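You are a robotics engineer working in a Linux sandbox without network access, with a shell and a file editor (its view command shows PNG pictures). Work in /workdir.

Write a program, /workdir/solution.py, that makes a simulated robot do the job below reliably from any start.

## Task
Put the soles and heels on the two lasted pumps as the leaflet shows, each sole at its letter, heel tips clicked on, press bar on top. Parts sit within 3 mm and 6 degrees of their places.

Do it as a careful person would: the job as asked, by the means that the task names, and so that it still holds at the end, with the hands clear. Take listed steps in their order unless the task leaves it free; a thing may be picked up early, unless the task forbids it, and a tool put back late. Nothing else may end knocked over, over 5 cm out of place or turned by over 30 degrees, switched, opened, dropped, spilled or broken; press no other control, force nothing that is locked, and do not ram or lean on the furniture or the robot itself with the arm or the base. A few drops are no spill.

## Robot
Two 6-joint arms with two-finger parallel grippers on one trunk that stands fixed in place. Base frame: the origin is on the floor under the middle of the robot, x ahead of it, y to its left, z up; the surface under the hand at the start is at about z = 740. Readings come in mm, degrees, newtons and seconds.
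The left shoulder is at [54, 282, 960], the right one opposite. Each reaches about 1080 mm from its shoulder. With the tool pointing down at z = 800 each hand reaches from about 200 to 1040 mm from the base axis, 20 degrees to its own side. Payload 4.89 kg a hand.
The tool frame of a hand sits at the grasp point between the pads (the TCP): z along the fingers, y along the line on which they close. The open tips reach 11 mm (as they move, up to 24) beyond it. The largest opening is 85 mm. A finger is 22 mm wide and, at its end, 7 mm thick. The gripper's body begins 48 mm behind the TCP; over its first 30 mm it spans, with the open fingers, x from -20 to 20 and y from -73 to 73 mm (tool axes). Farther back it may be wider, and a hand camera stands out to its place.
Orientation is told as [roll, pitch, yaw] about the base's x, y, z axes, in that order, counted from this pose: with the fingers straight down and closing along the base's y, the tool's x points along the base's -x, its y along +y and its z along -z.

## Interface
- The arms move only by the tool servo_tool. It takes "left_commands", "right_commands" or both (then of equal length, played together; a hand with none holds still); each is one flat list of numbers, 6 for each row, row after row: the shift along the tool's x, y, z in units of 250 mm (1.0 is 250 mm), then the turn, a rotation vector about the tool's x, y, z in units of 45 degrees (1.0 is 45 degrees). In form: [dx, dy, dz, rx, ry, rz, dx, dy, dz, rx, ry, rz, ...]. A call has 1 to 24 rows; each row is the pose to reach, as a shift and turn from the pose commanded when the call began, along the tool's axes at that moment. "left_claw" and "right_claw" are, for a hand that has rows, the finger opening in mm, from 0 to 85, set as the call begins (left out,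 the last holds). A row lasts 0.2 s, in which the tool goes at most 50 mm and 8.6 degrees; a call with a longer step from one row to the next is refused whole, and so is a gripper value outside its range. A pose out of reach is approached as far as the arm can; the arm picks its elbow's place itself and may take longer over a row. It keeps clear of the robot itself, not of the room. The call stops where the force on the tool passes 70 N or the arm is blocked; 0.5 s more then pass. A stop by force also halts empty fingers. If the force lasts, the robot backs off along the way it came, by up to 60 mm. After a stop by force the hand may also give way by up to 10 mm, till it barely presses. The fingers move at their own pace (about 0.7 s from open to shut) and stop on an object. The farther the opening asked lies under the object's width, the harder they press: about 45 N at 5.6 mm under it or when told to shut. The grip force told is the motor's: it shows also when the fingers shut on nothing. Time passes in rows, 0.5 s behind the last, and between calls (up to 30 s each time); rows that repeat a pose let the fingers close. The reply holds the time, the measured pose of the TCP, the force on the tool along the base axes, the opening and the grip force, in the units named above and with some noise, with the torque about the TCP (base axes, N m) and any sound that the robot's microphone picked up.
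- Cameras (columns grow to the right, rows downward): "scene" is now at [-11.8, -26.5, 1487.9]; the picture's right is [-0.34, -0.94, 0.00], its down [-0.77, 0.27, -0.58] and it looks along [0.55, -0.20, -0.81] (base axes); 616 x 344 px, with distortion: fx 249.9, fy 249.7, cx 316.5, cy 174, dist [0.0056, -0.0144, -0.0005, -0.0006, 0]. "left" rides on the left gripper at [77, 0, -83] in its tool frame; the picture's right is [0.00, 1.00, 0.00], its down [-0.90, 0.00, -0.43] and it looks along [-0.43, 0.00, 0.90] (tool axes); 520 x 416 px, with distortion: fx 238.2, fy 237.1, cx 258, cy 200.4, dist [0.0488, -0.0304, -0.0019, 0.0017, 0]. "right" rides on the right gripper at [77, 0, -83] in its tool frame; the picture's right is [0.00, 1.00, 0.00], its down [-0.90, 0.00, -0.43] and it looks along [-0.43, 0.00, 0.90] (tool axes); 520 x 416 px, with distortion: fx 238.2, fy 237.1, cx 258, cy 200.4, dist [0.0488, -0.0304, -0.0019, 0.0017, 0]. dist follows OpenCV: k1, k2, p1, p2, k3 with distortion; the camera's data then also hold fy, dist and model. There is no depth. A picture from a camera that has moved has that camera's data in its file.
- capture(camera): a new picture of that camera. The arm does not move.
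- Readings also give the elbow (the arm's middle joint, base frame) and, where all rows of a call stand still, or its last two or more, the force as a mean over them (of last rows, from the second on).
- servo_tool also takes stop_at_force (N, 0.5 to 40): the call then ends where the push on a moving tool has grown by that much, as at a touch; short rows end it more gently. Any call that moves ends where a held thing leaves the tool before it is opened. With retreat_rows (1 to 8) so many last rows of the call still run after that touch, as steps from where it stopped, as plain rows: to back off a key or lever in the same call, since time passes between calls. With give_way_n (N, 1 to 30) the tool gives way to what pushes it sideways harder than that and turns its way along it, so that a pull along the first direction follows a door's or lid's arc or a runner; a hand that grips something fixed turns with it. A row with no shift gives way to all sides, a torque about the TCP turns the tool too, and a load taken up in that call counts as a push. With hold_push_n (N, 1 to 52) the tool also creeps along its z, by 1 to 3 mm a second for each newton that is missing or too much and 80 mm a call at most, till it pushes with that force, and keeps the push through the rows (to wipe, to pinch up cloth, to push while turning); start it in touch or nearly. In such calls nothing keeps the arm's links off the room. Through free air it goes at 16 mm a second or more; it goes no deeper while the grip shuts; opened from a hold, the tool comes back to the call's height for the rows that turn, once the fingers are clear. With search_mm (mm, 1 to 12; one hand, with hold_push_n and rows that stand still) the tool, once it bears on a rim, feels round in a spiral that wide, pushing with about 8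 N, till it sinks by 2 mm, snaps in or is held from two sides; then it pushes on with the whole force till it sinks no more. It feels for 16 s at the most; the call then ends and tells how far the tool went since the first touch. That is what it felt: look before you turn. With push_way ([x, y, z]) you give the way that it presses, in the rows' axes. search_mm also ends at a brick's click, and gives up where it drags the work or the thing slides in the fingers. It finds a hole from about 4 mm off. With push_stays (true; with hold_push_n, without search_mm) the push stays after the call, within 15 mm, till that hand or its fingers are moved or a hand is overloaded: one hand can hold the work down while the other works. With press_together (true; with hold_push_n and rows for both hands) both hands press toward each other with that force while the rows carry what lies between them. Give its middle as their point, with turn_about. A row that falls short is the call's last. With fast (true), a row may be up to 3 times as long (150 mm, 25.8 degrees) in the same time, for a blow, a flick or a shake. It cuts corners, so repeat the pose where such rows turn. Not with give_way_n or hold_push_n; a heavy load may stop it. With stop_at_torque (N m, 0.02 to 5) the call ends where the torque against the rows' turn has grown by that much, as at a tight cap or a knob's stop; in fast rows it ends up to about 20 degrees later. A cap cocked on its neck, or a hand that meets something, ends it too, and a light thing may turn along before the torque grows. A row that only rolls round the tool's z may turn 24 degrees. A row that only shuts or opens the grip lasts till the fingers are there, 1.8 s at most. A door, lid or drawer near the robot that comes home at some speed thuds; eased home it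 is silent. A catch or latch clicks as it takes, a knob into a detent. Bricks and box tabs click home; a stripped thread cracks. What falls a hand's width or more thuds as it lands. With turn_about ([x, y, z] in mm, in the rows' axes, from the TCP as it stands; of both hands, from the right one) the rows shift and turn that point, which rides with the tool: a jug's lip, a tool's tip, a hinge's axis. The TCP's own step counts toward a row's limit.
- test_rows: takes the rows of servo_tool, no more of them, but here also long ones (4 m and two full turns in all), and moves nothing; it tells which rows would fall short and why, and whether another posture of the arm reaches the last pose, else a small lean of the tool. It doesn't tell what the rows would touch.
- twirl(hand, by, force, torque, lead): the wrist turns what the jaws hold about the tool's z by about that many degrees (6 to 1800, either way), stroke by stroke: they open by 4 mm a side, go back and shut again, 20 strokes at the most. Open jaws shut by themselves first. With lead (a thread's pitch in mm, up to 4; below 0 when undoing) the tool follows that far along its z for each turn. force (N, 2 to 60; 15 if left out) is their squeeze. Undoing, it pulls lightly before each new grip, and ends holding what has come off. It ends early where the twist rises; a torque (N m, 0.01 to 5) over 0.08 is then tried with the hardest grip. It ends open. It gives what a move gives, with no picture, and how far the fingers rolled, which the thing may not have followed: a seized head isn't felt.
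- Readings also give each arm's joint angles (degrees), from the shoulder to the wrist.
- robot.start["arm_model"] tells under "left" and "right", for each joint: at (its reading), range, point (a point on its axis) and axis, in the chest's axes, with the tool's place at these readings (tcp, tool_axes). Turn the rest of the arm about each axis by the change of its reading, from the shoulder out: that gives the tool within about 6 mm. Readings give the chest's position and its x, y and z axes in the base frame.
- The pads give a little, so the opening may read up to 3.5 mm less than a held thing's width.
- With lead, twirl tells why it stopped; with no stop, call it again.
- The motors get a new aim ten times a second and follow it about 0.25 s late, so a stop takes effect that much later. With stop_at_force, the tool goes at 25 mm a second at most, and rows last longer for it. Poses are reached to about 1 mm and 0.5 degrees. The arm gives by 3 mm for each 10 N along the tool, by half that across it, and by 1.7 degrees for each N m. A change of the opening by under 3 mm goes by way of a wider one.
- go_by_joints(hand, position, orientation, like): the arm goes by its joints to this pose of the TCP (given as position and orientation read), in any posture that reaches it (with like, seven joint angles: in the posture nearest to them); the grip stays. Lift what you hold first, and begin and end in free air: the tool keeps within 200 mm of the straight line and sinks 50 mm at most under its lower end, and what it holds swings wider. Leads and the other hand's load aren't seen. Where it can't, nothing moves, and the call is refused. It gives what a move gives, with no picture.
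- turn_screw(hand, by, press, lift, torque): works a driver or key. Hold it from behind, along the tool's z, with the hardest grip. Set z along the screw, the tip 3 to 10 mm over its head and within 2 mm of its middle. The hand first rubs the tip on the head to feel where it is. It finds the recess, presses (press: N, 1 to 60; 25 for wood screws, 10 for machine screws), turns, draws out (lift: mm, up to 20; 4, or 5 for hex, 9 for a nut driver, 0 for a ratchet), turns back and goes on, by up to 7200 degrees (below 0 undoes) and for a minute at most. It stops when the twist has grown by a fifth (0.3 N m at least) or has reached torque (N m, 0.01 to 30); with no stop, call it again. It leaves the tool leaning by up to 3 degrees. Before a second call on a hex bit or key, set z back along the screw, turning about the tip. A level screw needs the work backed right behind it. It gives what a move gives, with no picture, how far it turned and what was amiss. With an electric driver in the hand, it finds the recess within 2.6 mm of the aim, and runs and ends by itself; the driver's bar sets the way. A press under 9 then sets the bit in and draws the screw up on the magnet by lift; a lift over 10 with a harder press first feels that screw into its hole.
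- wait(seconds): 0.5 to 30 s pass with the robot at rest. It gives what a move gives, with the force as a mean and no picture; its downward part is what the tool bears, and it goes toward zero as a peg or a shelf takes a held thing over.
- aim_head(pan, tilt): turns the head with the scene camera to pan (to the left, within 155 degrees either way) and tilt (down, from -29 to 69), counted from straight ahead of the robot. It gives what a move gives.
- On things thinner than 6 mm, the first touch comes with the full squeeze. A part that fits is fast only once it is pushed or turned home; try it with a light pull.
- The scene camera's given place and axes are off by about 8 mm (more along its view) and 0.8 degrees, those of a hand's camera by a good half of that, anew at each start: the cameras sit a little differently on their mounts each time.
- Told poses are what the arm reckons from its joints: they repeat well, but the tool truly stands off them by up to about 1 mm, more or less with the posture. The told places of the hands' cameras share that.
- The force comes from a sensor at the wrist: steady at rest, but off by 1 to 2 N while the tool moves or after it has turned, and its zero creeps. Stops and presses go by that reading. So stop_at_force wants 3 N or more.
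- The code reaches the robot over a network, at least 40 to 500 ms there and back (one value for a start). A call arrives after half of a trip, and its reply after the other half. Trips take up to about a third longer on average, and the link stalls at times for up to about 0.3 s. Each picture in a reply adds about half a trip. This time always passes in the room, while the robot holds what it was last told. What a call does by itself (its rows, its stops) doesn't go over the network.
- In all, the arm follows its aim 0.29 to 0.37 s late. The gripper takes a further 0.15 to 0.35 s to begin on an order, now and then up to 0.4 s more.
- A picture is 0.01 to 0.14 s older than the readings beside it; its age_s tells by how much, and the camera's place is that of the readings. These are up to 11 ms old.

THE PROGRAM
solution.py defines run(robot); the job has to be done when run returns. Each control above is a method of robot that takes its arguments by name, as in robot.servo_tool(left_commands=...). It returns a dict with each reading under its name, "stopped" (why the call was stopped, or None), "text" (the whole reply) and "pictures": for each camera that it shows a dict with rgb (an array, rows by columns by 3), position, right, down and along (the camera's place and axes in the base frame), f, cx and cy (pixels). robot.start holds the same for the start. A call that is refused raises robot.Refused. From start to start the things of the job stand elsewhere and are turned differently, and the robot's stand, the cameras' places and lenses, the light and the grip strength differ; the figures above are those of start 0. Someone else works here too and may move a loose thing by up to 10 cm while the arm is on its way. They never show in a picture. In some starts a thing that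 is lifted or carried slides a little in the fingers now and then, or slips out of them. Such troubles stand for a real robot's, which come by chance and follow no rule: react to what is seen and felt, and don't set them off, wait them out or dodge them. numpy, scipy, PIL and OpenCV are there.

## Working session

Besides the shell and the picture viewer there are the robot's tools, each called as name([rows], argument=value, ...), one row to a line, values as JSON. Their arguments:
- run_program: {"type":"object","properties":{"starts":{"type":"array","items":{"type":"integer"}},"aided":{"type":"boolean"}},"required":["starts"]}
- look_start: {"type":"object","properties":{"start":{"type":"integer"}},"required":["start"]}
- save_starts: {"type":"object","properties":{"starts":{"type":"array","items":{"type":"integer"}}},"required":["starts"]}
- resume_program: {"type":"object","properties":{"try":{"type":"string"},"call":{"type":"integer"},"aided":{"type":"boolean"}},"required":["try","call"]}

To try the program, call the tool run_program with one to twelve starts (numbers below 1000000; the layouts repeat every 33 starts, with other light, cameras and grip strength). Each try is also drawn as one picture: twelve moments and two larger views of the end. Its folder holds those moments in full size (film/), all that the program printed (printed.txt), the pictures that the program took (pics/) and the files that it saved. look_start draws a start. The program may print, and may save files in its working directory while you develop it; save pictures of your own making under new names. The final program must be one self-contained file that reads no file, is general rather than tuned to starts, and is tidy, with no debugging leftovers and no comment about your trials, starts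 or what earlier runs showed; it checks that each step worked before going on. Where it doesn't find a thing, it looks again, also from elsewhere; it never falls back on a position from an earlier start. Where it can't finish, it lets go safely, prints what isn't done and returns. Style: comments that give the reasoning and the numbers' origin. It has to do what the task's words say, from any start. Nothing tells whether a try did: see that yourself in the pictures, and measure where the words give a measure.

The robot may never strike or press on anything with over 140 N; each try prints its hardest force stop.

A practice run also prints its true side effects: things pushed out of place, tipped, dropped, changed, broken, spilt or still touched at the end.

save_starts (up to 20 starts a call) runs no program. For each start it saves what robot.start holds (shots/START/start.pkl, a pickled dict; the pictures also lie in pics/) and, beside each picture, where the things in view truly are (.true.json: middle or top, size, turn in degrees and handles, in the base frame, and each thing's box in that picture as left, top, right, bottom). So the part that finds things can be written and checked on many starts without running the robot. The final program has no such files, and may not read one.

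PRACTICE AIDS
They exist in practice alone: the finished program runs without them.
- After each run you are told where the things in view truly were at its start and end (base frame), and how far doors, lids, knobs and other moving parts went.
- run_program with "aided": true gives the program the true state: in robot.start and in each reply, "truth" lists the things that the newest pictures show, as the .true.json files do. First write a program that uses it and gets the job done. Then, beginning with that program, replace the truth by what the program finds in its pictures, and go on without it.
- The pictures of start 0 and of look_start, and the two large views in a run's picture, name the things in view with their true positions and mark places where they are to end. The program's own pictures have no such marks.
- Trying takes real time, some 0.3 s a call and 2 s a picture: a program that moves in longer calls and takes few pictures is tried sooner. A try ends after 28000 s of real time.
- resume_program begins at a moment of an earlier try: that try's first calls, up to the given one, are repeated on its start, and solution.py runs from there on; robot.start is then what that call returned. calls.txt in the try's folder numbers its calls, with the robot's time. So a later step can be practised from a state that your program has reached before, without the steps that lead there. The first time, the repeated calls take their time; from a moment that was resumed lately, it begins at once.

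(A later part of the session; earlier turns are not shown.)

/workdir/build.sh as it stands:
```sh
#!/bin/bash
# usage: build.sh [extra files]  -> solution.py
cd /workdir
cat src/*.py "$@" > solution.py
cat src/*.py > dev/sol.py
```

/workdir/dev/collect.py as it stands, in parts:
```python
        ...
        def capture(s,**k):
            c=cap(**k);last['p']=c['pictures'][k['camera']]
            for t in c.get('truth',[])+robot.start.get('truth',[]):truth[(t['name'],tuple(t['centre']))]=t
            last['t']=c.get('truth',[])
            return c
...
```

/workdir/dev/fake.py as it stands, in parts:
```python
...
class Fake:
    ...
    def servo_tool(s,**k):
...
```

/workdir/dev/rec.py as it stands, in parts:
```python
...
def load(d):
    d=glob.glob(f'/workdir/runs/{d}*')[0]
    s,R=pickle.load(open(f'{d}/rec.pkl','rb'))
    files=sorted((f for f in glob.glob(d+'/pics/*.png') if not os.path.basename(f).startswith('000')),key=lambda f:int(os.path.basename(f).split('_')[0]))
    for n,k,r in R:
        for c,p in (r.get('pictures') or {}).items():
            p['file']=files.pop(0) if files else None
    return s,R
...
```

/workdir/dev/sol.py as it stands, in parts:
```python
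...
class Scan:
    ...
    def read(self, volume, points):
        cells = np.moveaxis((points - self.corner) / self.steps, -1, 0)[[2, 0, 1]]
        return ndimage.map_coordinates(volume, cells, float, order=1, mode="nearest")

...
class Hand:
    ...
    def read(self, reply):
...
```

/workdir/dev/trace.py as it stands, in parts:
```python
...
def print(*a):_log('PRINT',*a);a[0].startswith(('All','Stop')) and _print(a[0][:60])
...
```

```bash
cd /workdir && cat src/f_arm.py; cat dev/flip4.py; cat dev/trace.py
```

```text
# ------------------------------------------------------------------------------------------------
# The arms
# ------------------------------------------------------------------------------------------------

DOWN = np.diag([-1.0, 1.0, -1.0, 1.0])  # the tool at orientation [0, 0, 0]
# Link lengths, from the arm model that the robot tells.
UPPER_ARM, FOREARM, WRIST_SIDE, WRIST_LINK, WRIST_TO_TCP = 425.0, 392.0, 134.0, 100.0, 242.0
ROLL_LIMIT = 168.0  # the last joint ends at 175


class Hand:
    """One arm: what it was told, what it reads, and where its links stand for a pose of the tool."""

    def __init__(self, robot, name, events):
        self.robot, self.name, self.events = robot, name, events
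        self.side = 1 if name == "left" else -1
        self.base = np.add(robot.start["chest position"], robot.start["arm_model"][name]["point"][0])
        self.mount_error = np.eye(4)
        self.offset = np.zeros(3)  # makes this arm's reckoning agree with the other's
        self.greens = []  # the bench's colour in each of this camera's pictures
        self.grip = None  # while it holds something
        self.shunned = []  # places of the wrist that the arm failed to reach
        self.read(robot.start)
        self.claw = 85.0

    def read(self, reply):
        self.reply = reply
        self.pose = shift(np.add(reply[self.name + "_position"], self.offset))
        self.pose[:3, :3] = (Rotation.from_euler("xyz", reply[self.name + "_orientation"], degrees=True).as_matrix()
                             @ DOWN[:3, :3])
        self.opening = float(reply[self.name + "_grip_width"])
        self.force = np.array(reply[self.name + "_wrist_force"], float)
        self.events += [str(reply[key]) for key in ("heard", "stopped") if reply.get(key)]

    def correct(self, offset):
        self.offset = self.offset + offset
        self.pose = shift(offset) @ self.pose

    def look(self):
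        return Picture(self.robot.capture(camera=self.name)["pictures"][self.name], self)

    def play(self, poses, **options):
        """Run through the poses, a row each. Gives the reason if that was stopped."""
        for first in range(0, max(len(poses) - 1, 1), 23):  # each further call begins with the last one's end
            if first and max(gap(self.pose, poses[first])) > 12:
                return "it fell short"
            rows = [inverse(self.pose) @ pose for pose in poses[first:first + 24]]
            numbers = np.concatenate([np.r_[row[:3, 3] / 250, rotation_vector(row) / 45] for row in rows])
            try:
                self.read(self.robot.servo_tool(**{self.name + "_commands": numbers.tolist()}, **options))
            except self.robot.Refused as refusal:
                return str(refusal)
            if self.reply["stopped"]:
                return self.reply["stopped"]
        return None

    def set_claw(self, opening):
        self.claw = float(np.clip(opening, 0, 85))
        self.play([self.pose], **{self.name + "_claw": self.claw})

    def feel(self, goal, force, stride=1.5, way=-UP):
        """Go slowly along a line to the goal, till something pushes back. Says whether that happened."""
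        left = max((goal - self.pose)[:3, 3] @ unit(way), 0)
        rests = np.linspace(left, 0, int(left / stride) + 2)[1:]
        return bool(self.play([shift(-rest * unit(way)) @ goal for rest in rests], stop_at_force=force))

    def push(self, force, **options):
        self.play([self.pose] * 4, hold_push_n=force, push_way=(-UP @ self.pose[:3, :3]).tolist(), **options)

    def rise(self, height, step=15.0):
        self.play(self.line(shift(height * UP) @ self.pose, step))

    def line(self, goal, step=40.0, twist=8.0):
        """Rows along the straight way to the goal."""
        distance, degrees = gap(self.pose, goal)
        count = int(max(1, np.ceil(distance / step), np.ceil(degrees / twist)))
        way = inverse(self.pose) @ goal
        return [self.pose @ shift(way[:3, 3] * k / count) @ turn(rotation_vector(way) * k / count)
                for k in range(1, count + 1)]

    def wrist_axes(self, position, pointing):
        """The wrist's centre, the normal of the arm's plane, and the last but one joint's axis."""
        wrist = position - WRIST_TO_TCP * pointing - self.base
        out = np.maximum(np.hypot(wrist[..., 0], wrist[..., 1]), WRIST_SIDE + 1)
        bearing = np.arctan2(wrist[..., 1], wrist[..., 0]) + self.side * np.arcsin(WRIST_SIDE / out)
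        normal = np.stack([-np.sin(bearing), np.cos(bearing), 0 * bearing], -1)
        return wrist, normal, unit(np.cross(pointing, normal))

    def posture(self, poses):
        """For poses of the tool: balls that hold the links, the last joint's angle, and the leeway left."""
        position, pointing = poses[..., :3, 3], poses[..., :3, 2]
        wrist, normal, axis = self.wrist_axes(position, pointing)
        knuckle = wrist - WRIST_LINK * axis
        end = knuckle + self.side * 127 * normal  # of the forearm
        ahead = np.cross(normal, UP)
        out = np.sum(end * ahead, -1)
        span = np.hypot(out, end[..., 2])
        raised = np.arctan2(end[..., 2], out) + np.arccos(np.clip(
            (UPPER_ARM ** 2 + span ** 2 - FOREARM ** 2) / (2 * UPPER_ARM * span), -1, 1))
        elbow = UPPER_ARM * (np.cos(raised)[..., None] * ahead + np.sin(raised)[..., None] * UP)
        roll = np.degrees(np.arctan2(np.sum(poses[..., :3, 1] * axis, -1), -np.sum(poses[..., :3, 0] * axis, -1)))
        # Neither stretched nor folded up, and away from the wrist's singular posture.
        leeway = np.min([805 - span, span - 215, out - 130, 2 * (ROLL_LIMIT - np.abs(roll)),
                         200 * (0.9 - np.abs(np.sum(pointing * normal, -1)))], 0)
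        balls = np.stack([elbow, (elbow + end) / 2, end, knuckle, wrist, wrist + 60 * pointing,
                          wrist + 115 * pointing], -2) + self.base
        return balls, roll, leeway

    BALL_RADII = np.array([70, 45, 60, 60, 60, 44, 46.0])

    def with_roll(self, position, pointing, roll):
        """The tool pose that has this angle of the last joint."""
        pointing = unit(pointing)
        axis = self.wrist_axes(np.asarray(position, float), pointing)[2]
        pose = shift(position)
        pose[:3, :3] = np.c_[-axis, np.cross(axis, pointing), pointing]
        return pose @ turn([0, 0, roll])

    def sweep(self, start, goal, step=45.0):
        """Rows from one pose to another, turning the way round that the last joint allows."""
        rolls = self.posture(np.array([start, goal]))[1]
        count = int(max(1, gap(start, goal)[0] / step + 1, abs(rolls[1] - rolls[0]) / 10))
        while True:
            poses = [self.with_roll(start[:3, 3] * (1 - t) + goal[:3, 3] * t, start[:3, 2] * (1 - t) + goal[:3, 2] * t,
                                    rolls[0] * (1 - t) + rolls[1] * t) for t in np.linspace(0, 1, count + 1)]
            widest = max(gap(a, b)[1] for a, b in zip(poses, poses[1:]))
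            if widest < 8.3:
                return poses[1:]
            count = int(count * widest / 8.2) + 1



# ---- dev experiment: turn a cork over first; let parts fall on the way now and then ----
_survey=Cobbler.survey
def _sv(W):
    _survey(W);Cobbler.survey=_survey
    for k,side in _PRE:
        try:
            t=max(W.loose(k),key=lambda t:(t.centre[2]>750,side*t.centre[1]))
            _conf=Cobbler.confirm
            def _cf(W,h,t):
                n=_conf(W,h,t)
                if n.kind is k:n.on_back=True
                return n
            Cobbler.confirm=_cf
            try:W.take(t,None)
            finally:Cobbler.confirm=_conf
            W.free_hands()
        except (Setback,ValueError) as e:
            _log('PRINT',e)
            with contextlib.suppress(Setback):W.free_hands()
Cobbler.survey=_sv
_PRE=((CORK,1),);_P=.4
_put=Cobbler.put_on;_RNG=[];_DONE=set()
def _pu(W,g,s):
    if not _RNG:_RNG.append(np.random.default_rng(int(W.robot.start['pictures']['scene']['rgb'].sum())))
    r=_RNG[0]
    if s.name not in _DONE and r.random()<_P:
        _DONE.add(s.name);h=g.hand;rows=W.route(h,g.over(s.clear));k=int(len(rows)*r.random()**1.5)
        if not(k and h.play(rows[:k])):
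            _log(' DROPTEST',s.name,_f(apply(h.pose@inverse(g.tool),g.kind.centre),0))
            h.play(rows[k:k+3],**{h.name+'_claw':min(g.width+12,85)});h.play(rows[k+3:k+5]+[(rows[k+3:k+5] or [h.pose])[-1]]);h.rise(20);h.set_claw(g.width-10)
        raise Setback('dropped')
    _DONE.add(s.name);_put(W,g,s)
Cobbler.put_on=_pu

# ---- dev wrapper: log and record ----
import pickle as _pk, time as _tm, traceback as _tb
_LOG=[];_REC=[]
def _f(v,n=1):return '('+' '.join(f'{x:.{n}f}' for x in np.ravel(v))+')'
def _p(T):return _f(T[:3,3])+_f(rotation_vector(T))
def _t(t):return f'{t.kind.name} {t.merit:.2f}{_f(t.centre,0)}h{heading_of(t.pose):.0f} t{angle(t.pose[:3,2],UP):.0f}' if t else 'None'
def _log(*a):_LOG.append(f'{len(_REC)} '+' '.join(str(x) for x in a))
_print=print
def print(*a):_log('PRINT',*a);a[0].startswith(('All','Stop')) and _print(a[0][:60])
def _g(g):
    if not g:return 'None'
    return f"{g.hand.name[0]} c{g.cost:.1f} tip{_f(apply(g.tool,[0,0,finger_reach(g.width)]))} z{_f(g.tool[:3,2],2)} x{_f(g.tool[:3,0],1)} w{g.width:.0f}/{g.opening:.0f} drop {g.drop} out{_f(g.way_out[1],0)}"
def _wrap(cls,name,after=None,before=None):
    f=getattr(cls,name,None)
    if f is None:return
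    def g(*a,**k):
        try:m=before(*a,**k) if before else None
        except Exception as e:m=None;_log('PRINT wrap: ',name,repr(e))
        r=f(*a,**k)
        try:after and after(r,m,*a,**k)
        except Exception as e:_log('PRINT wrap: ',name,repr(e))
        return r
    setattr(cls,name,g)
_W=[]
def _tr(k,T):
    c=apply(T,k.centre+([0,0,12.5] if k is BAR else 0));ts=[t for t in (_REC[-1][2].get('truth') or []) if t['name']==k.name]
    if not ts:return ''
    t=min(ts,key=lambda t:np.linalg.norm(t['centre']-c))
    if np.linalg.norm(t['centre']-c)>60:return ''
    return 'true'+_f(t['centre']-c)+'y%.0f t%s'%((t['yaw']+(0 if k is BAR else 90)-heading_of(T)+180)%360-180,t.get('tilt'))
def _play(r,m,h,poses,**o):
    claw=o.pop(h.name+'_claw',None)
    if not(o or r or (claw is not None and len(poses)==1 and claw<85)):return
    W=_W[0];x=''
    if h.grip and h.grip.goal is not None:g=h.grip;x='part'+_p(inverse(g.goal)@h.pose@inverse(g.tool))
    _log('   play',h.name[0],len(poses),'claw %.0f'%claw if claw is not None else '',*[f'{k[:9]}={v}' for k,v in o.items() if k!='push_way'],'STOP '+r[:60] if r else '','off'+_f(h.pose[:3,3]-poses[-1][:3,3]),'F'+_f(h.force),'w',h.opening,x,*[f'{k}={v}' for k,v in h.reply.items() if 'sound' in k or 'heard' in k])
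_wrap(Hand,'play',_play)
_wrap(Cobbler,'__init__',lambda r,m,W,*a:_W.insert(0,W))
_wrap(Cobbler,'find_jig',lambda r,m,W:_log('jig',_p(W.jig_pose),*[_p(h.mount_error)+_f(h.offset) for h in W.hands]))
_wrap(Cobbler,'survey',lambda r,m,W:_log('survey',' | '.join(_t(t) for t in W.things if not t.fitted and t.kind.name!='clutter')))
_wrap(Cobbler,'look_around',lambda r,m,W,*a,**k:_log('around',' | '.join(_t(t) for t in W.things if t not in m)),lambda W,*a,**k:list(W.things))
_wrap(Cobbler,'do',None,lambda W,s:_log('STEP',s.name,round(_tm.process_time())))
_wrap(Cobbler,'look_closely',lambda r,m,W,h,t,**k:None if t.fitted else _log(' close',h.name[0],_t(r),_tr(r.kind,r.pose) if r else ''))
_wrap(Cobbler,'pick',None,lambda W,t,g:_log(' pick',_g(g)))
_wrap(Cobbler,'free_spot',lambda r,m,*a:_log(' spot',_p(r[0]),'tilt %.0f'%angle(r[0][:3,2],UP)))
_fit=fit;_last=[0,0]
def fit(*a,**k):
    r=_fit(*a,**k);_last[0]=max(_last[0],r[1]);_last[1]+=1;return r
def _s0(W,g,*a):_last[:]=[0,0];return g.tool
_wrap(Cobbler,"sight",lambda r,m,W,g,*a:_log('  sight %.2f/%d'%tuple(_last),_p(m@inverse(g.tool)),'SLID' if r else '',_tr(g.kind,g.hand.pose@inverse(g.tool))),_s0)
_wrap(Cobbler,'inspect',lambda r,m,W,s,*a:_log(' inspect',_p(shift(-s.kind.centre)@inverse(s.goal)@s.thing.pose@shift(s.kind.centre)),round(s.thing.merit,2),_tr(s.kind,s.goal)))
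_wrap(Cobbler,'gauge',lambda r,m,W,s:_log(' gauge %.2f'%r,_tr(s.kind,s.goal)))
_wrap(Cobbler,'touch',lambda r,m,W,s,*a:_log('   play touch %.2f'%r))
_wrap(Hand,'rise',lambda r,m,h,d,*a:d<3 and _log('   play rise %.2f %.2f'%(d,h.pose[2,3]-m),_f(h.force)),lambda h,*a:h.pose[2,3])
for _n in('square_up','press','lay_down','rake'):_wrap(Cobbler,_n,None,lambda W,*a,_n=_n:_log(' '+_n.upper()))
class _Spy:
    def __init__(s,r):s._r=r
    def __getattr__(s,n):
        f=getattr(s._r,n)
        if n in('start','Refused'):return f
        def g(**k):
            r=f(**k);c=dict(r)
            if c.get('pictures'):c['pictures']={a:dict(b,rgb=None) for a,b in c['pictures'].items()}
            _REC.append((n,k,c));return r
        return g
_run=run
def run(robot):
    try:_run(_Spy(robot))
    except Exception:
        _LOG.append(_tb.format_exc());_print("CRASH",_tb.format_exc()[-300:])
    finally:
        open('log.txt','w').write('\n'.join(_LOG)+'\n')
        if 'replay' not in type(robot).__dict__:_pk.dump((robot.start,_REC),open('rec.pkl','wb'))
_ov=oversize;_gr=grain_of
def oversize(k,T,p):
    r=_ov(k,T,p);_log(' FACE oversize %.2f'%r,p[0].hand.name,'H%.0f'%(p[0].pose[2,3]-T[2,3]),_tr(k,T));return r
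def grain_of(k,T,p):
    r=_gr(k,T,p);o=_W[0].grains.get(k)
    if k is not TRIM:_log(' FACE' if len(p)>4 else '  ref',k.name,'now %.2f'%r.agreement,'ref %.2f direct %.2f'%(o.agreement,correlation(o.pattern,r.pattern)) if o else '',p[0].hand.name,'H%.0f'%(p[0].pose[2,3]-T[2,3]),_tr(k,T))
    return r
_wrap(Cobbler,'lies_on_back',lambda r,m,W,t:_log(' VERDICT',r,_t(t)))
```

```bash
cd /workdir && cat > dev/h2.py <<'EOF'
"""Where natural losses happened, relative to the pick and to the jig."""
import sys,glob,pickle,re,numpy as np
for d in sorted(sum((glob.glob(f'runs/{r}_*') for r in sys.argv[1:]),[])):
    try:start,rec=pickle.load(open(d+'/rec.pkl','rb'))
    except Exception as e:continue
    m=re.search(r'jig \((\S+) (\S+) (\S+)\)',open(d+'/log.txt').read());J=np.array([float(x) for x in m.groups()])
    last=None
    for i,(n,k,r) in enumerate(rec):
        if n!='servo_tool':continue
        h='left' if 'left_commands' in k else 'right'
        if h+'_claw' in k and r[h+'_grasp_force']>20:last=(r['t'],np.array(r[h+'_position']))
        if r.get('stopped') and 'left the tool' in r['stopped'] and last:
            p=np.array(r[h+'_position'])
            print(d[5:],i,h[0],'dt %.1f'%(r['t']-last[0]),'from pick',(p-last[1]).round(),'jig',(p-J).round(),r.get('heard'))
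EOF
OMP_NUM_THREADS=1 timeout 500 python dev/h2.py 020 021 022 023 025 026
```

```text
020_start103 448 r dt 3.6 from pick [ 0. -0. 50.] jig [ -62. -399.  -14.] None
020_start103 554 l dt 3.8 from pick [ 0. -0. 50.] jig [327. 357. -21.] None
020_start103 608 r dt 3.7 from pick [-0.  0. 50.] jig [ 118. -405.  -15.] None
020_start105 63 r dt 3.4 from pick [ 0. -1. 49.] jig [121. 427. -19.] None
021_start117 324 r dt 3.5 from pick [-1. -0. 50.] jig [-186.  -70.  -19.] None
021_start124 704 r dt 3.0 from pick [ 0.  0. 49.] jig [-198.   80.  -20.] None
021_start124 724 r dt 3.0 from pick [-0. -0. 50.] jig [-196.   80.  -20.] None
021_start124 744 r dt 3.0 from pick [ 0.  0. 50.] jig [-194.   80.  -17.] None
021_start130 751 r dt 135.4 from pick [ 142. -566.  106.] jig [ 164. -198.   46.] None
022_start142 328 r dt 3.6 from pick [ -0.   0. 109.] jig [   7. -201.   53.] thud
022_start142 535 r dt 5.4 from pick [242.  81. 164.] jig [ -9. -60.  94.] thud
022_start142 619 r dt 2.7 from pick [-0.  0. 48.] jig [  18. -363.  -12.] None
022_start143 332 r dt 1.9 from pick [-0. -0.  8.] jig [ 156. -318.  -52.] None
022_start143 480 r dt 4.7 from pick [ -14. -259.  135.] jig [  9. 109.  75.] thud
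022_start149 313 r dt 3.7 from pick [-22. 109. 104.] jig [ 122. -213.   46.] None
022_start149 333 r dt 2.5 from pick [ 1.  1. 50.] jig [ 134. -226.  -14.] None
022_start155 308 r dt 4.6 from pick [ 143. -171.  117.] jig [-69. 190.  46.] None
022_start160 491 r dt 7.6 from pick [-47. 317. 132.] jig [ -0. -57.  74.] None
023_start172 144 r dt 48.0 from pick [   9.  415. -136.] jig [106. 289. -58.] None
023_start172 662 r dt 3.3 from pick [-0. -0. 50.] jig [-148.  -11.  -20.] None
023_start173 391 r dt 3.6 from pick [ 0. -0. 50.] jig [-194. -200.  -22.] None
023_start181 218 r dt 75.2 from pick [-87. 566. 137.] jig [ 86. 262.  77.] thud
023_start185 381 r dt 4.9 from pick [  0.   1. 161.] jig [ -29. -181.   92.] None
023_start185 626 r dt 50.4 from pick [-217.  741.   44.] jig [-100.  382.  -15.] None
023_start186 119 r dt 2.4 from pick [19.  8. 34.] jig [ -53. -434.  -31.] None
023_start186 519 r dt 2.3 from pick [-0.  0. 38.] jig [ 110. -375.  -20.] None
023_start186 541 r dt 3.8 from pick [-38. 118.  87.] jig [  61. -258.   29.] None
025_start204 182 r dt 6.1 from pick [ 54. 228. 147.] jig [160. -61.  88.] None
025_start204 340 r dt 5.5 from pick [-22. 226. 158.] jig [162. -62.  98.] None
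025_start207 318 r dt 3.0 from pick [ 1. -0. 86.] jig [ -56. -210.   27.] None
025_start209 181 r dt 73.7 from pick [ 27. 600.   2.] jig [107. 287. -57.] None
025_start221 511 r dt 5.5 from pick [-64.  29.  36.] jig [-182. -166.  -30.] None
025_start221 657 r dt 8.5 from pick [-12. 214. 132.] jig [164. -63.  73.] None
025_start221 801 r dt 4.3 from pick [  -1. -131.   87.] jig [ 10. 332.  16.] None
026_start208 530 l dt 4.9 from pick [ 144. -122.  106.] jig [-150.  188.   34.] None
026_start222 291 r dt 3.7 from pick [-10. 106. 118.] jig [ 101. -167.   60.] None
026_start222 689 r dt 3.0 from pick [ 0.  0. 50.] jig [  29. -352.   -7.] None
026_start225 244 r dt 3.9 from pick [ -0.   0. 116.] jig [   4. -205.   60.] None
026_start225 366 r dt 4.7 from pick [ 94. -64. 134.] jig [-174.  183.   61.] None
026_start225 445 r dt 3.3 from pick [ -2. -52.  67.] jig [ 25. 301.   8.] None
026_start225 646 r dt 4.7 from pick [ 41.   1. 204.] jig [-163.   -6.  135.] thud
026_start228 549 l dt 3.1 from pick [-0.  1. 50.] jig [276. 368. -19.] None
026_start229 301 r dt 59.7 from pick [ -93. -217.   -5.] jig [-90. -12. -61.] None
```

```bash
cd /workdir && grep -c RAKE runs/0[12]*/log.txt runs/03*/log.txt | grep -v ':0'; grep -v 'play\|sight' runs/032_start337/log.txt | awk '$1>225' | cut -c1-190 | head -90
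```

```text
runs/021_start122/log.txt:1
runs/021_start128/log.txt:9
runs/022_start137/log.txt:12
runs/022_start148/log.txt:12
runs/022_start155/log.txt:1
runs/031_start327/log.txt:1
runs/031_start330/log.txt:1
runs/032_start333/log.txt:9
runs/032_start337/log.txt:8
230 survey jig plate 1.00(661 -269 744)h0 t0 | parts board 0.83(642 17 743)h-0 t0 | parts board 0.48(638 -550 743)h-2 t0 | heel lift 0.97(897 -16 749)h33 t2 | steel shank 0.96(295 -400 747)h
234  close r steel shank 0.97(295 -400 749)h-43 t91 true(0.7 -0.0 -1.6)y-31 t90
234  pick r c6.4 tip(90.9 0.0 24.2) z(-0.46 -0.87 -0.20) x(-0.8 0.5 -0.3) w2/18 drop None out(0 0 8)
241  LAY_DOWN
241  spot (373.4 -191.9 745.5)(-18.9 -6.9 -138.9) tilt 15
251  close r steel shank 0.93(322 -211 741)h-128 t167 true(1.2 0.0 -0.1)y-180 t167
251  pick r c8.9 tip(0.4 -0.0 -2.7) z(0.64 0.00 0.77) x(0.8 -0.0 -0.6) w14/30 drop None out(0 0 8)
258  LAY_DOWN
258  spot (392.5 -317.7 833.0)(39.2 46.7 -73.0) tilt 56
268  close r steel shank 0.95(394 -321 753)h-80 t21 true(0.5 -0.1 -1.3)y-0 t21
268  pick r c4.3 tip(10.0 0.0 -3.5) z(0.00 0.00 -1.00) x(-1.0 0.0 0.0) w14/30 drop 7.0 out(0 0 8)
292  inspect (-0.5 0.6 0.7)(-0.1 -0.4 0.4) 0.82 true(-0.1 0.2 -0.5)y1 t0
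303  gauge -0.72 true(-0.1 0.2 -0.5)y1 t0
303 STEP cork filler on pump L 239
308  close r cork filler 0.96(362 -94 742)h8 t0 true(0.8 -0.1 -0.5)y180 t180
322  FACE cork filler now 0.98 ref 0.94 direct 0.11 right H113 true(1.0 -0.1 -0.8)y180 t180
322  VERDICT True cork filler 0.96(362 -94 742)h8 t0
322  pick r c14.8 tip(0.0 5.5 10.1) z(0.00 0.87 -0.50) x(-0.0 0.5 0.9) w46/62 drop None out(0 0 8)
330  LAY_DOWN
330  spot (360.0 -101.4 759.8)(-108.0 -0.0 -0.0) tilt 108
340  close r cork filler 0.93(360 -87 742)h-5 t0 true(0.8 0.4 -0.5)y-0 t0
354  FACE cork filler now 0.98 ref 0.94 direct 0.98 right H113 true(1.1 0.2 -1.0)y-0 t0
354  VERDICT False cork filler 0.93(360 -87 742)h-5 t0
354  pick r c5.8 tip(0.0 0.0 -0.3) z(0.00 0.00 -1.00) x(-0.0 -1.0 0.0) w46/62 drop 3.0 out(0 0 8)
363  DROPTEST cork filler on pump L (632 -171 890)
367 PRINT cork filler on pump L: dropped
382 around cork filler 0.98(678 -163 750)h51 t1
386  close r cork filler 0.90(678 -163 751)h51 t0 true(0.2 -1.0 -0.1)y180 t180
386  VERDICT None cork filler 0.90(678 -163 751)h51 t0
386  pick r c10.4 tip(-4.3 -1.0 2.4) z(-0.24 -0.24 -0.94) x(0.7 0.7 -0.3) w47/63 drop None out(14 14 8)
395 PRINT cork filler on pump L: the fingers did not close on the cork filler as they should
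400  close r cork filler 0.90(669 -162 750)h68 t1 true(1.2 -0.5 0.8)y180 t180
400  VERDICT None cork filler 0.90(669 -162 750)h68 t1
400  pick r c13.1 tip(-14.2 -2.2 5.2) z(-0.46 -0.19 -0.87) x(-0.8 -0.3 0.5) w42/58 drop None out(14 14 8)
409 PRINT cork filler on pump L: the fingers did not close on the cork filler as they should
414  close r cork filler 0.93(664 -163 751)h72 t1 true(0.7 -0.2 -0.0)y180 t180
414  VERDICT None cork filler 0.93(664 -163 751)h72 t1
414  pick r c10.5 tip(-14.2 -2.2 4.1) z(-0.46 -0.19 -0.87) x(-0.8 -0.3 0.5) w42/58 drop None out(14 14 8)
422 PRINT cork filler on pump L: the fingers did not close on the cork filler as they should
427  close r cork filler 0.79(659 -164 751)h73 t1 true(1.1 -0.6 0.2)y180 t180
427  VERDICT None cork filler 0.79(659 -164 751)h73 t1
427  pick r c12.7 tip(-14.2 -2.2 5.2) z(-0.46 -0.19 -0.87) x(0.8 0.3 -0.5) w42/58 drop None out(14 14 8)
436 PRINT cork filler on pump L: the fingers did not close on the cork filler as they should
441  close l cork filler 0.95(655 -166 752)h76 t1 true(0.5 -0.6 -0.8)y180 t180
441 PRINT cork filler on pump L: it may lie the wrong way up, but turning it hasn't helped
447  close r cork filler 0.78(655 -167 751)h76 t0 true(0.8 -0.3 0.5)y180 t180
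447  pick r c18.9 tip(-12.0 -1.3 8.1) z(-0.71 -0.29 -0.64) x(-0.6 -0.2 0.8) w42/48 drop None out(14 14 8)
455 PRINT cork filler on pump L: the cork filler slipped out
470 around cork filler 0.96(651 -173 751)h90 t1
474  close r cork filler 0.85(651 -173 751)h90 t0 true(0.3 -0.2 0.4)y-180 t180
474 PRINT cork filler on pump L: it may lie the wrong way up, but turning it hasn't helped
474  RAKE
481 PRINT cork filler on pump L: the cork filler couldn't be gripped where it lay, and has been pushed out
487  close r cork filler 0.91(605 -166 751)h77 t0 true(1.4 -1.1 -0.2)y-180 t180
487 PRINT cork filler on pump L: it may lie the wrong way up, but turning it hasn't helped
487  pick r c17.9 tip(-10.5 -0.7 9.2) z(-0.80 -0.32 -0.50) x(-0.5 -0.2 0.9) w42/58 drop None out(19 8 8)
496 PRINT cork filler on pump L: the fingers did not close on the cork filler as they should
501  close r cork filler 0.84(602 -173 751)h92 t1 true(0.8 -0.7 0.2)y-180 t180
501 PRINT cork filler on pump L: it may lie the wrong way up, but turning it hasn't helped
501  RAKE
506 PRINT cork filler on pump L: the cork filler couldn't be gripped where it lay, and has been pushed out
511  close r cork filler 0.69(646 -186 751)h86 t1 true(0.4 -0.2 0.4)y180 t180
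511 PRINT cork filler on pump L: it may lie the wrong way up, but turning it hasn't helped
511  RAKE
511 PRINT cork filler on pump L: the fingers can't get at the cork filler
515  close r cork filler 0.89(646 -186 750)h86 t1 true(0.5 -0.3 0.7)y-180 t180
515  RAKE
515 PRINT cork filler on pump L: the fingers can't get at the cork filler
519  close r cork filler 0.89(646 -186 751)h86 t1 true(0.0 -0.3 -0.4)y-180 t180
519  RAKE
519 PRINT cork filler on pump L: the fingers can't get at the cork filler
523  close r cork filler 0.89(646 -186 751)h86 t0 true(0.4 -0.2 0.2)y-180 t180
523  RAKE
523 PRINT cork filler on pump L: the fingers can't get at the cork filler
527  close r cork filler 0.88(646 -186 751)h86 t0 true(0.4 -0.2 0.4)y-180 t180
527  RAKE
527 PRINT cork filler on pump L: the fingers can't get at the cork filler
531  close r cork filler 0.89(646 -186 751)h86 t1 true(0.3 -0.5 0.1)y-180 t180
531  RAKE
531 PRINT cork filler on pump L: the fingers can't get at the cork filler
531 PRINT Stopped: no success with the cork filler on pump L. Not done: cork filler on pump L, cork filler on pump R, left outsole on pump L, right outsole on pump R, grip pad on pump L, gri
```

```bash
cd /workdir && awk '$1>=386 && $1<=496' runs/032_start337/log.txt | grep -v PRINT | cut -c1-200 | head -70; sed -n '/^def finger_reach/,/^VIEWS/p' src/*.py
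```

```text
386  close r cork filler 0.90(678 -163 751)h51 t0 true(0.2 -1.0 -0.1)y180 t180
386  VERDICT None cork filler 0.90(678 -163 751)h51 t0
386  pick r c10.4 tip(-4.3 -1.0 2.4) z(-0.24 -0.24 -0.94) x(0.7 0.7 -0.3) w47/63 drop None out(14 14 8)
387    play r 1 claw 63  off(-0.1 -0.1 -0.1) F(0.3 -0.1 0.1) w 63.4 
391    play r 10  stop_at_f=6  off(0.0 0.4 -0.3) F(0.0 -0.2 0.0) w 63.4 
392    play r 5  stop_at_f=6  off(-0.2 0.2 0.0) F(0.3 0.2 0.2) w 63.4 
393    play r 1 claw 37 STOP stopped in row 1 (right hand): the held thing left the tool; off(1.7 0.2 4.1) F(0.6 0.6 1.9) w 36.3 
394    play r 1 claw 63  off(-0.6 0.4 -0.5) F(0.1 0.0 -0.2) w 63.4 
400  close r cork filler 0.90(669 -162 750)h68 t1 true(1.2 -0.5 0.8)y180 t180
400  VERDICT None cork filler 0.90(669 -162 750)h68 t1
400  pick r c13.1 tip(-14.2 -2.2 5.2) z(-0.46 -0.19 -0.87) x(-0.8 -0.3 0.5) w42/58 drop None out(14 14 8)
401    play r 1 claw 58  off(0.1 0.0 0.0) F(5.8 2.2 8.5) w 58.4 
404    play r 10  stop_at_f=6  off(-0.2 -0.3 0.2) F(-0.1 0.0 0.8) w 58.4 
405    play r 6  stop_at_f=6  off(0.2 -0.2 -1.0) F(0.2 -0.1 0.0) w 58.4 
406    play r 1  stop_at_f=5  off(0.1 -0.1 0.3) F(0.0 0.0 -0.1) w 58.4 
407    play r 1 claw 32  off(1.1 1.2 4.5) F(1.8 1.8 10.0) w 33.3 
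408    play r 1 claw 58  off(-0.2 0.2 1.0) F(0.2 -0.3 -0.9) w 57.8 
414  close r cork filler 0.93(664 -163 751)h72 t1 true(0.7 -0.2 -0.0)y180 t180
414  VERDICT None cork filler 0.93(664 -163 751)h72 t1
414  pick r c10.5 tip(-14.2 -2.2 4.1) z(-0.46 -0.19 -0.87) x(-0.8 -0.3 0.5) w42/58 drop None out(14 14 8)
415    play r 1 claw 58  off(0.1 0.0 0.1) F(1.6 0.6 2.4) w 58.4 
418    play r 10  stop_at_f=6  off(-0.1 0.4 0.4) F(-0.1 0.1 0.0) w 58.4 
419    play r 6  stop_at_f=6  off(-0.6 -0.1 -0.1) F(0.1 -0.3 0.1) w 58.4 
420    play r 1 claw 32  off(0.7 1.4 3.9) F(-0.4 1.1 7.6) w 31.7 
421    play r 1 claw 58  off(0.3 0.0 -0.5) F(0.3 -0.3 -0.6) w 58.4 
427  close r cork filler 0.79(659 -164 751)h73 t1 true(1.1 -0.6 0.2)y180 t180
427  VERDICT None cork filler 0.79(659 -164 751)h73 t1
427  pick r c12.7 tip(-14.2 -2.2 5.2) z(-0.46 -0.19 -0.87) x(0.8 0.3 -0.5) w42/58 drop None out(14 14 8)
428    play r 1 claw 58  off(0.0 0.1 -0.1) F(-0.7 -1.1 -1.3) w 58.4 
431    play r 10  stop_at_f=6  off(-0.7 0.3 -0.2) F(-0.2 0.0 0.3) w 58.4 
432    play r 6  stop_at_f=6  off(-0.1 -0.5 0.3) F(-0.1 -0.2 -0.2) w 58.4 
433    play r 2  stop_at_f=5  off(0.3 0.6 -0.6) F(0.4 -0.3 0.1) w 58.4 
434    play r 1 claw 32  off(1.3 0.8 5.0) F(2.3 2.1 9.0) w 32.0 
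435    play r 1 claw 58  off(-0.1 -0.1 0.6) F(0.7 0.0 -0.6) w 58.1 
441  close l cork filler 0.95(655 -166 752)h76 t1 true(0.5 -0.6 -0.8)y180 t180
447  close r cork filler 0.78(655 -167 751)h76 t0 true(0.8 -0.3 0.5)y180 t180
447  pick r c18.9 tip(-12.0 -1.3 8.1) z(-0.71 -0.29 -0.64) x(-0.6 -0.2 0.8) w42/48 drop None out(14 14 8)
448    play r 1 claw 48  off(0.0 -0.1 -0.3) F(6.2 2.0 8.9) w 47.9 
451    play r 10  stop_at_f=6  off(0.2 -0.1 -0.1) F(-0.2 0.5 0.2) w 47.9 
452    play r 5  stop_at_f=6  off(-0.1 0.3 0.1) F(-0.1 -0.4 -0.5) w 47.9 
453    play r 1  stop_at_f=5  off(-0.0 0.0 1.0) F(-0.3 0.4 4.1) w 48.5 
454    play r 1 claw 32  off(0.3 0.1 1.1) F(-0.3 1.2 7.9) w 38.3 
455    play r 13  STOP stopped in row 5 (right hand): the held thing left the tool; off(-14.6 -14.5 -117.6) F(0.3 0.6 0.0) w 46.5 
456    play r 1 claw 32  off(-0.3 -0.4 -0.2) F(0.3 0.4 -0.3) w 31.7 
470 around cork filler 0.96(651 -173 751)h90 t1
474  close r cork filler 0.85(651 -173 751)h90 t0 true(0.3 -0.2 0.4)y-180 t180
474  RAKE
476    play l 1 claw 0  off(0.2 -0.1 0.1) F(0.4 1.9 -0.2) w 0.0 
479    play l 13  stop_at_f=5  off(-0.3 0.1 -0.0) F(-0.4 0.1 0.0) w 0.0 
480    play l 20  stop_at_f=6  off(-0.4 -0.9 -0.4) F(0.7 -0.4 -0.1) w 0.0 
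487  close r cork filler 0.91(605 -166 751)h77 t0 true(1.4 -1.1 -0.2)y-180 t180
487  pick r c17.9 tip(-10.5 -0.7 9.2) z(-0.80 -0.32 -0.50) x(-0.5 -0.2 0.9) w42/58 drop None out(19 8 8)
488    play r 1 claw 58  off(0.2 0.0 0.0) F(0.7 1.4 1.7) w 58.4 
491    play r 10  stop_at_f=6  off(-0.4 -0.8 -0.0) F(0.1 -0.4 -0.1) w 58.4 
492    play r 5  stop_at_f=6  off(-0.1 0.3 0.1) F(-0.2 0.2 0.1) w 58.4 
493    play r 1  stop_at_f=5  off(-0.2 0.3 0.3) F(-0.3 0.2 -0.2) w 58.4 
494    play r 1 claw 32  off(0.1 0.5 1.4) F(-0.8 0.6 3.8) w 34.0 
495    play r 1 claw 58  off(0.1 0.0 0.0) F(0.0 -0.2 -0.6) w 58.1 
def finger_reach(opening):
    """How far the tips stand beyond the TCP: they swing on 57.5 mm links (checked by touch)."""
    return np.sqrt(57.5 ** 2 - (opening / 2 - 5.5) ** 2) - 32.8


def gripper_blocks(opening):
    """Pads, finger backs, links and palm: each a half width in x and a convex outline in (y, z)."""
    y, z = opening / 2, finger_reach(opening)
    elbow = np.array([63 + 0.11 * opening, -64 - 0.33 * opening])
    half = [(11, [(y, z), (y + 7.5, z), (y + 7.5, z - 38), (y, z - 38)]),
            (9, [(y + 7, z - 7), (y + 13.5, z - 7), (y + 14, z - 38), (y + 7, z - 38)]),
            (15, [(y + 2, z - 37), (y + 32, z - 45), elbow, elbow - [22, 8]]),
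            (19.5, [(y + 1, z - 39), (y + 14, z - 39), (20, -82), (6, -82)]),
            (19.5, [(0, -48), (16, -48), (43, -85), (0, -100)])]
    return [(x, np.array(outline, float) * [side, 1]) for x, outline in half for side in (1, -1)]


def block_points(half_width, outline, spacing):
    rim = np.vstack([np.linspace(a, b, int(np.ceil(np.linalg.norm(b - a) / spacing)), endpoint=False)
                     for a, b in zip(outline, np.roll(outline, -1, 0))])
    across = np.linspace(-half_width, half_width, int(np.ceil(2 * half_width / spacing)) + 1)
    return np.c_[np.repeat(across, len(rim)), np.tile(rim, (len(across), 1))]


@functools.lru_cache(64)
def finger_points(opening):
    return np.vstack([block_points(*block, 7.6) for block in gripper_blocks(opening)[:4]])


@functools.lru_cache(64)
def body_points(opening):
    """Links, palm, the camera, and the box on the gripper's back."""
    camera = block_points(19, rectangle(-21, 21, -113, -83), 21) + [82, 0, 0]
    box = block_points(13, rectangle(-17, 17, -123, -85), 26) + [-44, 0, 0]
    return np.vstack([block_points(*block, 15) for block in gripper_blocks(opening)[4:6]]
                     + [block_points(*block, 20) for block in gripper_blocks(opening)[6:]] + [camera, box])


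# ------------------------------------------------------------------------------------------------
# Pictures, and fitting a shape's edges to them
# ------------------------------------------------------------------------------------------------

# A hand camera's nominal right, down and along axes and place, in the tool frame.
MOUNT = shift(76.75, 0, -83) @ turn([0, -25.5, 0]) @ turn([0, 0, 90])
# The middle of what it sees beside the fingers, and the turns of the tool that aim this downward.
GAZE = unit([-0.25, 0, 1])
VIEWS = np.array([turn([slant * np.cos(bearing), slant * np.sin(bearing), 0]) @ turn([180, 0, 0])
```

```bash
cd /workdir && cat > dev/h3.py <<'EOF'
"""Forces read just before captures with an empty hand."""
import sys,glob,pickle,re,numpy as np
for d in sorted(sum((glob.glob(f'runs/{r}*') for r in sys.argv[1:]),[])):
    try:start,rec=pickle.load(open(d+'/rec.pkl','rb'))
    except Exception as e:continue
    out=[]
    for i,(n,k,r) in enumerate(rec[:-1]):
        if n!='servo_tool' or rec[i+1][0]!='capture':continue
        h='left' if 'left_commands' in k else 'right'
        F=np.array(r[h+'_wrist_force'])
        if r[h+'_grip_width']>84 and np.linalg.norm(F)>5:out.append((i,h[0],F.tolist(),np.round(r[h+'_position']).tolist(),np.round(r[h+'_orientation']).tolist()))
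    print(d[5:],len(out),out[:3])
EOF
OMP_NUM_THREADS=1 timeout 500 python dev/h3.py 026 032_start337; python - <<'EOF'
import pickle
s,rec=pickle.load(open('/workdir/runs/032_start337/rec.pkl','rb'))
for i in range(396,403):
    n,k,r=rec[i];print(i,n,{a:b for a,b in k.items() if 'commands' not in a},r.get('right_position'),r.get('right_orientation'),r.get('right_wrist_force'),r.get('right_ft_torque'),r.get('t'))
EOF
```

```text
026_start208 17 [(1, 'r', [0.6, 6.2, -3.8], [515.0, -168.0, 948.0], [-9.0, 19.0, 118.0]), (7, 'r', [1.1, -5.4, 3.3], [545.0, -277.0, 948.0], [9.0, 18.0, -88.0]), (9, 'r', [0.6, -6.8, 4.3], [622.0, -223.0, 958.0], [9.0, 9.0, -148.0])]
026_start213 1 [(22, 'l', [-0.9, -6.1, -0.6], [640.0, -207.0, 1010.0], [5.0, 6.0, -179.0])]
026_start216 4 [(20, 'l', [3.4, -2.9, 3.0], [534.0, -330.0, 965.0], [10.0, -3.0, -119.0]), (35, 'l', [3.1, -3.0, 2.8], [607.0, 50.0, 977.0], [5.0, 5.0, -179.0]), (37, 'l', [3.7, -2.4, 2.9], [398.0, 51.0, 976.0], [5.0, 5.0, -179.0])]
026_start220 1 [(23, 'l', [0.8, -1.6, -5.1], [639.0, -208.0, 1010.0], [5.0, 5.0, -179.0])]
026_start222 28 [(1, 'r', [-11.3, -3.9, -1.7], [517.0, -185.0, 939.0], [-19.0, 23.0, 114.0]), (7, 'r', [8.0, 4.9, 1.3], [592.0, -295.0, 947.0], [-9.0, 19.0, -92.0]), (9, 'r', [9.9, 4.3, 1.6], [640.0, -244.0, 958.0], [9.0, 9.0, -148.0])]
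026_start223 19 [(1, 'r', [6.4, -2.3, -1.4], [577.0, -216.0, 961.0], [5.0, 5.0, 91.0]), (7, 'r', [-5.6, 1.3, 1.1], [568.0, -308.0, 954.0], [0.0, 14.0, -90.0]), (9, 'r', [-8.5, 2.2, 1.6], [631.0, -263.0, 958.0], [9.0, 9.0, -148.0])]
026_start224 8 [(21, 'l', [-4.2, 2.3, -4.8], [561.0, -256.0, 961.0], [0.0, 4.0, -90.0]), (23, 'l', [-5.5, 2.4, -6.8], [641.0, -207.0, 1008.0], [5.0, 5.0, -179.0]), (31, 'l', [-6.1, 3.3, -6.4], [784.0, -70.0, 970.0], [0.0, 14.0, -180.0])]
026_start225 15 [(1, 'r', [-3.4, 3.0, -2.7], [529.0, -155.0, 948.0], [-9.0, 19.0, 118.0]), (9, 'r', [3.4, -4.6, 3.1], [636.0, -212.0, 958.0], [9.0, 9.0, -148.0]), (22, 'l', [2.2, -0.7, 4.6], [639.0, -206.0, 1010.0], [5.0, 6.0, -179.0])]
026_start226 0 []
026_start228 6 [(15, 'l', [-2.2, -5.5, -2.5], [570.0, -101.0, 944.0], [5.0, 23.0, 92.0]), (21, 'l', [2.8, 6.2, 3.0], [576.0, -216.0, 956.0], [-9.0, 9.0, -92.0]), (23, 'l', [3.0, 8.7, 4.0], [640.0, -157.0, 1009.0], [5.0, 5.0, -179.0])]
026_start229 20 [(9, 'r', [1.0, 6.0, -0.4], [623.0, -325.0, 958.0], [9.0, 9.0, -148.0]), (31, 'l', [-1.4, -6.3, 2.3], [763.0, -96.0, 1040.0], [-6.0, 23.0, 118.0]), (34, 'l', [0.1, 6.0, -1.3], [782.0, 31.0, 971.0], [0.0, 14.0, -180.0])]
026_start254 9 [(14, 'l', [4.7, -1.9, -2.1], [571.0, -101.0, 944.0], [6.0, 22.0, 92.0]), (20, 'l', [-4.9, 0.9, 2.1], [576.0, -216.0, 958.0], [-9.0, 9.0, -92.0]), (22, 'l', [-6.3, 1.6, 2.8], [639.0, -156.0, 1010.0], [5.0, 5.0, -179.0])]
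032_start337 34 [(9, 'r', [-3.5, -0.6, -5.5], [617.0, -282.0, 957.0], [9.0, 9.0, -148.0]), (56, 'r', [2.6, -0.3, 4.7], [664.0, 86.0, 802.0], [11.0, 31.0, 124.0]), (141, 'r', [-3.0, 1.2, -6.6], [504.0, -460.0, 892.0], [29.0, 27.0, -49.0])]
396 servo_tool {'right_claw': 85.0} [653.8, -111.1, 814.0] [-20.2, 13.4, 85.2] [4.6, 0.9, 7.6] [0.05, 0.84, -0.28] 999.8
397 capture {'camera': 'right'} None None None None None
398 servo_tool {} [687.9, -110.9, 816.3] [10.3, 14.0, 92.5] [5.9, 1.9, 8.2] [-0.11, 0.51, -0.29] 1003.3
399 capture {'camera': 'right'} None None None None None
400 servo_tool {'right_claw': 57.69805930241279} [688.0, -110.9, 816.3] [10.3, 14.0, 92.5] [5.8, 2.2, 8.5] [-0.13, 0.49, -0.28] 1007.0
401 servo_tool {} [665.4, -140.7, 813.0] [-0.8, 30.3, 89.6] [5.8, 1.1, 7.6] [0.29, 0.63, -0.55] 1008.9
402 capture {'camera': 'right'} None None None None None
```

```bash
cd /workdir && sed -n 415,424p runs/032_start337/calls.txt | cut -c1-160; cat > solution.py <<'EOF'
import numpy as np
def run(robot):
    def tr(r):
        return [(np.round(t['centre'],1).tolist(),round(t['yaw']),t.get('tilt')) for t in r.get('truth') or [] if t['name']=='cork filler']
    def st(tag,r):
        c=robot.capture(camera='right')
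        print(tag,r['right_position'],r['right_wrist_force'],r['right_grip_width'],r['right_grasp_force'],r.get('stopped'),tr(c))
    st('start',robot.start)
    for w in (48,44,41,38,35,32):
        st(w,robot.servo_tool(right_commands=[0]*6,right_claw=w))
EOF
```

```text
415 1034.5 s servo_tool
416 1037.2 s servo_tool
417 1037.6 s capture
418 1040.7 s servo_tool
419 1042.9 s servo_tool
420 1044.7 s servo_tool
421 1046.9 s servo_tool
422 1048.3 s servo_tool
423 1051.4 s servo_tool
424 1053.1 s servo_tool
```

resume_program(try="032_start337", call=419, aided=true)

```text
start 337: the program ran to its end; ended at 1056 s after 13 calls; force stops 0; side effects: lb cork0 is still touched; picture: runs/033_start337/film.png
truly, at the start (base frame, mm): steel shank middle [430.0, -35.0, 752.0], turned -141.0 degrees; cork filler middle [693.0, 19.0, 755.0], turned -90.0 degrees; left outsole middle [591.0, 17.0, 755.0], turned 26.0 degrees; grip pad middle [771.0, 19.0, 756.0], turned -90.0 degrees; heel block middle [458.0, 79.0, 752.0], turned 162.0 degrees; heel trim middle [601.0, 97.0, 756.0], turned -90.0 degrees; heel lift middle [898.0, -18.0, 746.0], turned -57.0 degrees; steel shank middle [404.0, -379.0, 752.0], turned 38.0 degrees; cork filler middle [688.0, -556.0, 755.0], turned -92.0 degrees; right outsole middle [598.0, -470.0, 774.0], turned -91.0 degrees; grip pad middle [766.0, -559.0, 756.0], turned -92.0 degrees; heel block middle [407.0, -598.0, 748.0], turned 16.0 degrees; heel trim middle [593.0, -631.0, 756.0], turned -92.0 degrees; heel lift middle [908.0, -565.0, 746.0], turned -162.0 degrees; press bar middle [481.0, -270.0, 758.0], turned -90.0 degrees; heel tip middle [769.0, 97.0, 758.0], turned -90.0 degrees
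truly, at the end (base frame, mm): steel shank middle [637.0, -214.0, 850.0], turned -90.0 degrees; cork filler middle [664.0, -165.0, 752.0], turned 167.0 degrees; left outsole middle [591.0, 17.0, 755.0], turned 26.0 degrees; grip pad middle [771.0, 19.0, 756.0], turned -90.0 degrees; heel block middle [458.0, 79.0, 752.0], turned 162.0 degrees; heel trim middle [601.0, 97.0, 756.0], turned -90.0 degrees; heel lift middle [898.0, -18.0, 746.0], turned -57.0 degrees; heel block middle [407.0, -598.0, 748.0], turned 16.0 degrees; heel trim middle [593.0, -631.0, 756.0], turned -92.0 degrees; heel lift middle [908.0, -565.0, 746.0], turned -162.0 degrees; press bar middle [481.0, -270.0, 758.0], turned -90.0 degrees; heel tip middle [769.0, 97.0, 758.0], turned -90.0 degrees; parts board middle [643.0, 15.0, 765.0], turned -90.0 degrees; leaflet middle [922.0, -270.0, 1013.0], turned -90.0 degrees; parts board middle [638.0, -551.0, 765.0], turned -92.0 degrees; cream jar lid middle [693.0, 250.0, 747.0], turned 90.0 degrees
start [660.7, -165.6, 773.2] [0.1, -0.3, 0.1] 58.4 0.1 None [([665.0, -163.0, 751.0], 162, 180), ([688.0, -556.0, 755.0], -92, 0)]
48 [660.8, -165.4, 773.4] [0.4, -0.3, 0.1] 48.5 0.1 None [([665.0, -163.0, 751.0], 162, 180), ([688.0, -556.0, 755.0], -92, 0)]
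44 [660.9, -165.2, 774.2] [0.3, 0.1, 1.2] 44.6 0.3 None [([665.0, -163.0, 751.0], 162, 180), ([688.0, -556.0, 755.0], -92, 0)]
41 [660.7, -165.0, 774.5] [-1.0, -0.5, 3.5] 41.6 0.4 None [([664.0, -164.0, 751.0], 163, 180), ([688.0, -556.0, 755.0], -92, 0)]
38 [661.3, -165.3, 774.7] [0.6, 1.0, 3.3] 39.9 5.6 None [([664.0, -165.0, 751.0], 164, 179), ([688.0, -556.0, 755.0], -92, 0)]
35 [661.9, -164.5, 775.6] [0.0, 0.8, 5.3] 38.3 10.2 None [([664.0, -165.0, 752.0], 167, 178), ([688.0, -556.0, 755.0], -92, 0)]
32 [662.1, -164.5, 775.9] [-0.2, 0.9, 7.3] 37.6 17.5 None [([664.0, -165.0, 752.0], 167, 178), ([688.0, -556.0, 755.0], -92, 0)]
```

```bash
cd /workdir && ls runs/033_start337/pics | tail -8 && python - <<'EOF'
import cv2,glob,numpy as np
f=sorted(glob.glob('/workdir/runs/033_start337/pics/*right.png'))
a=[cv2.resize(cv2.imread(x)[170:416,120:400],None,fx=2.2,fy=2.2,interpolation=cv2.INTER_CUBIC) for x in (f[-7],f[-1])]
cv2.imwrite('/workdir/pics/e1.png',np.hstack(a))
EOF
```

```text
474_right.json
474_right.png
476_right.json
476_right.png
478_right.json
478_right.png
480_right.json
480_right.png
```

View /workdir/pics/e1.png

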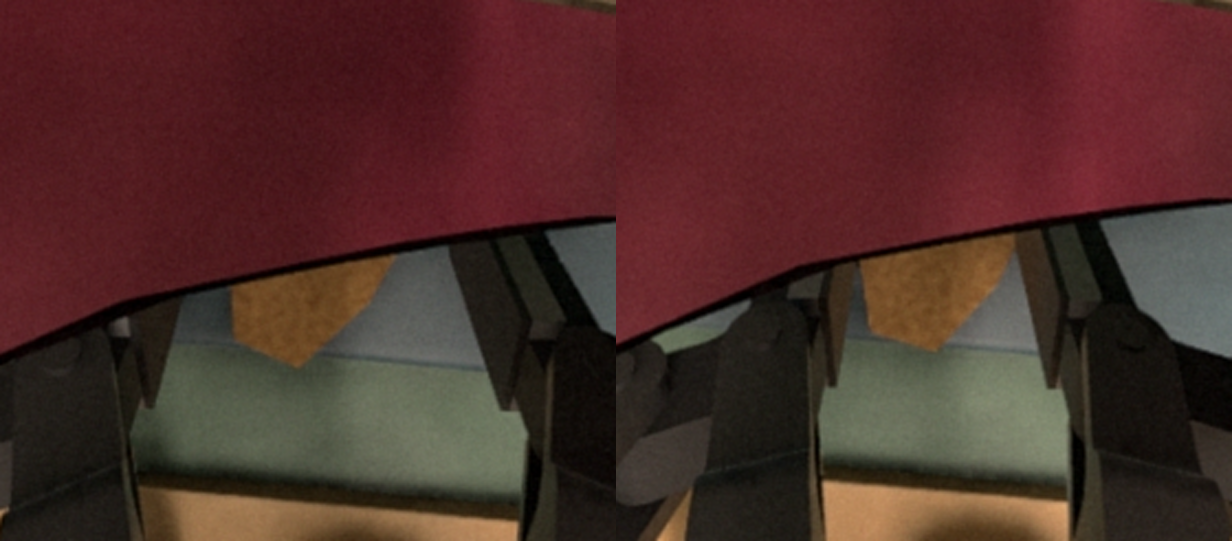

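```bash
cd /workdir && cat > solution.py <<'EOF'
import numpy as np
from scipy.spatial.transform import Rotation
def run(robot):
    def tr(r):
        return [(np.round(t['centre'],1).tolist(),round(t['yaw']),t.get('tilt')) for t in r.get('truth') or [] if t['name']=='cork filler'][:1]
    def st(tag,r):
        c=robot.capture(camera='right')
        print(tag,r['right_position'],r['right_wrist_force'],r['right_grip_width'],r['right_grasp_force'],r.get('stopped'),tr(c))
    R=Rotation.from_euler('xyz',robot.start['right_orientation'],degrees=True).as_matrix()@np.diag([-1,1,-1.])
    def go(v):return robot.servo_tool(right_commands=[x for k in (1,2,3) for x in [*(np.array(v)@R*k/3/250),0,0,0]])
    for w in (36,36,35,34,33,32,32):
        st(w,robot.servo_tool(right_commands=[0]*6,right_claw=w))
        st(' up',go([0,0,7]));go([0,0,-6.5])
        robot.servo_tool(right_commands=[0]*6,right_claw=58)
        r=robot.wait(seconds=0.5)
        go(np.subtract(robot.start['right_position'],r['right_position']))
EOF
```

```text
(no output)
```

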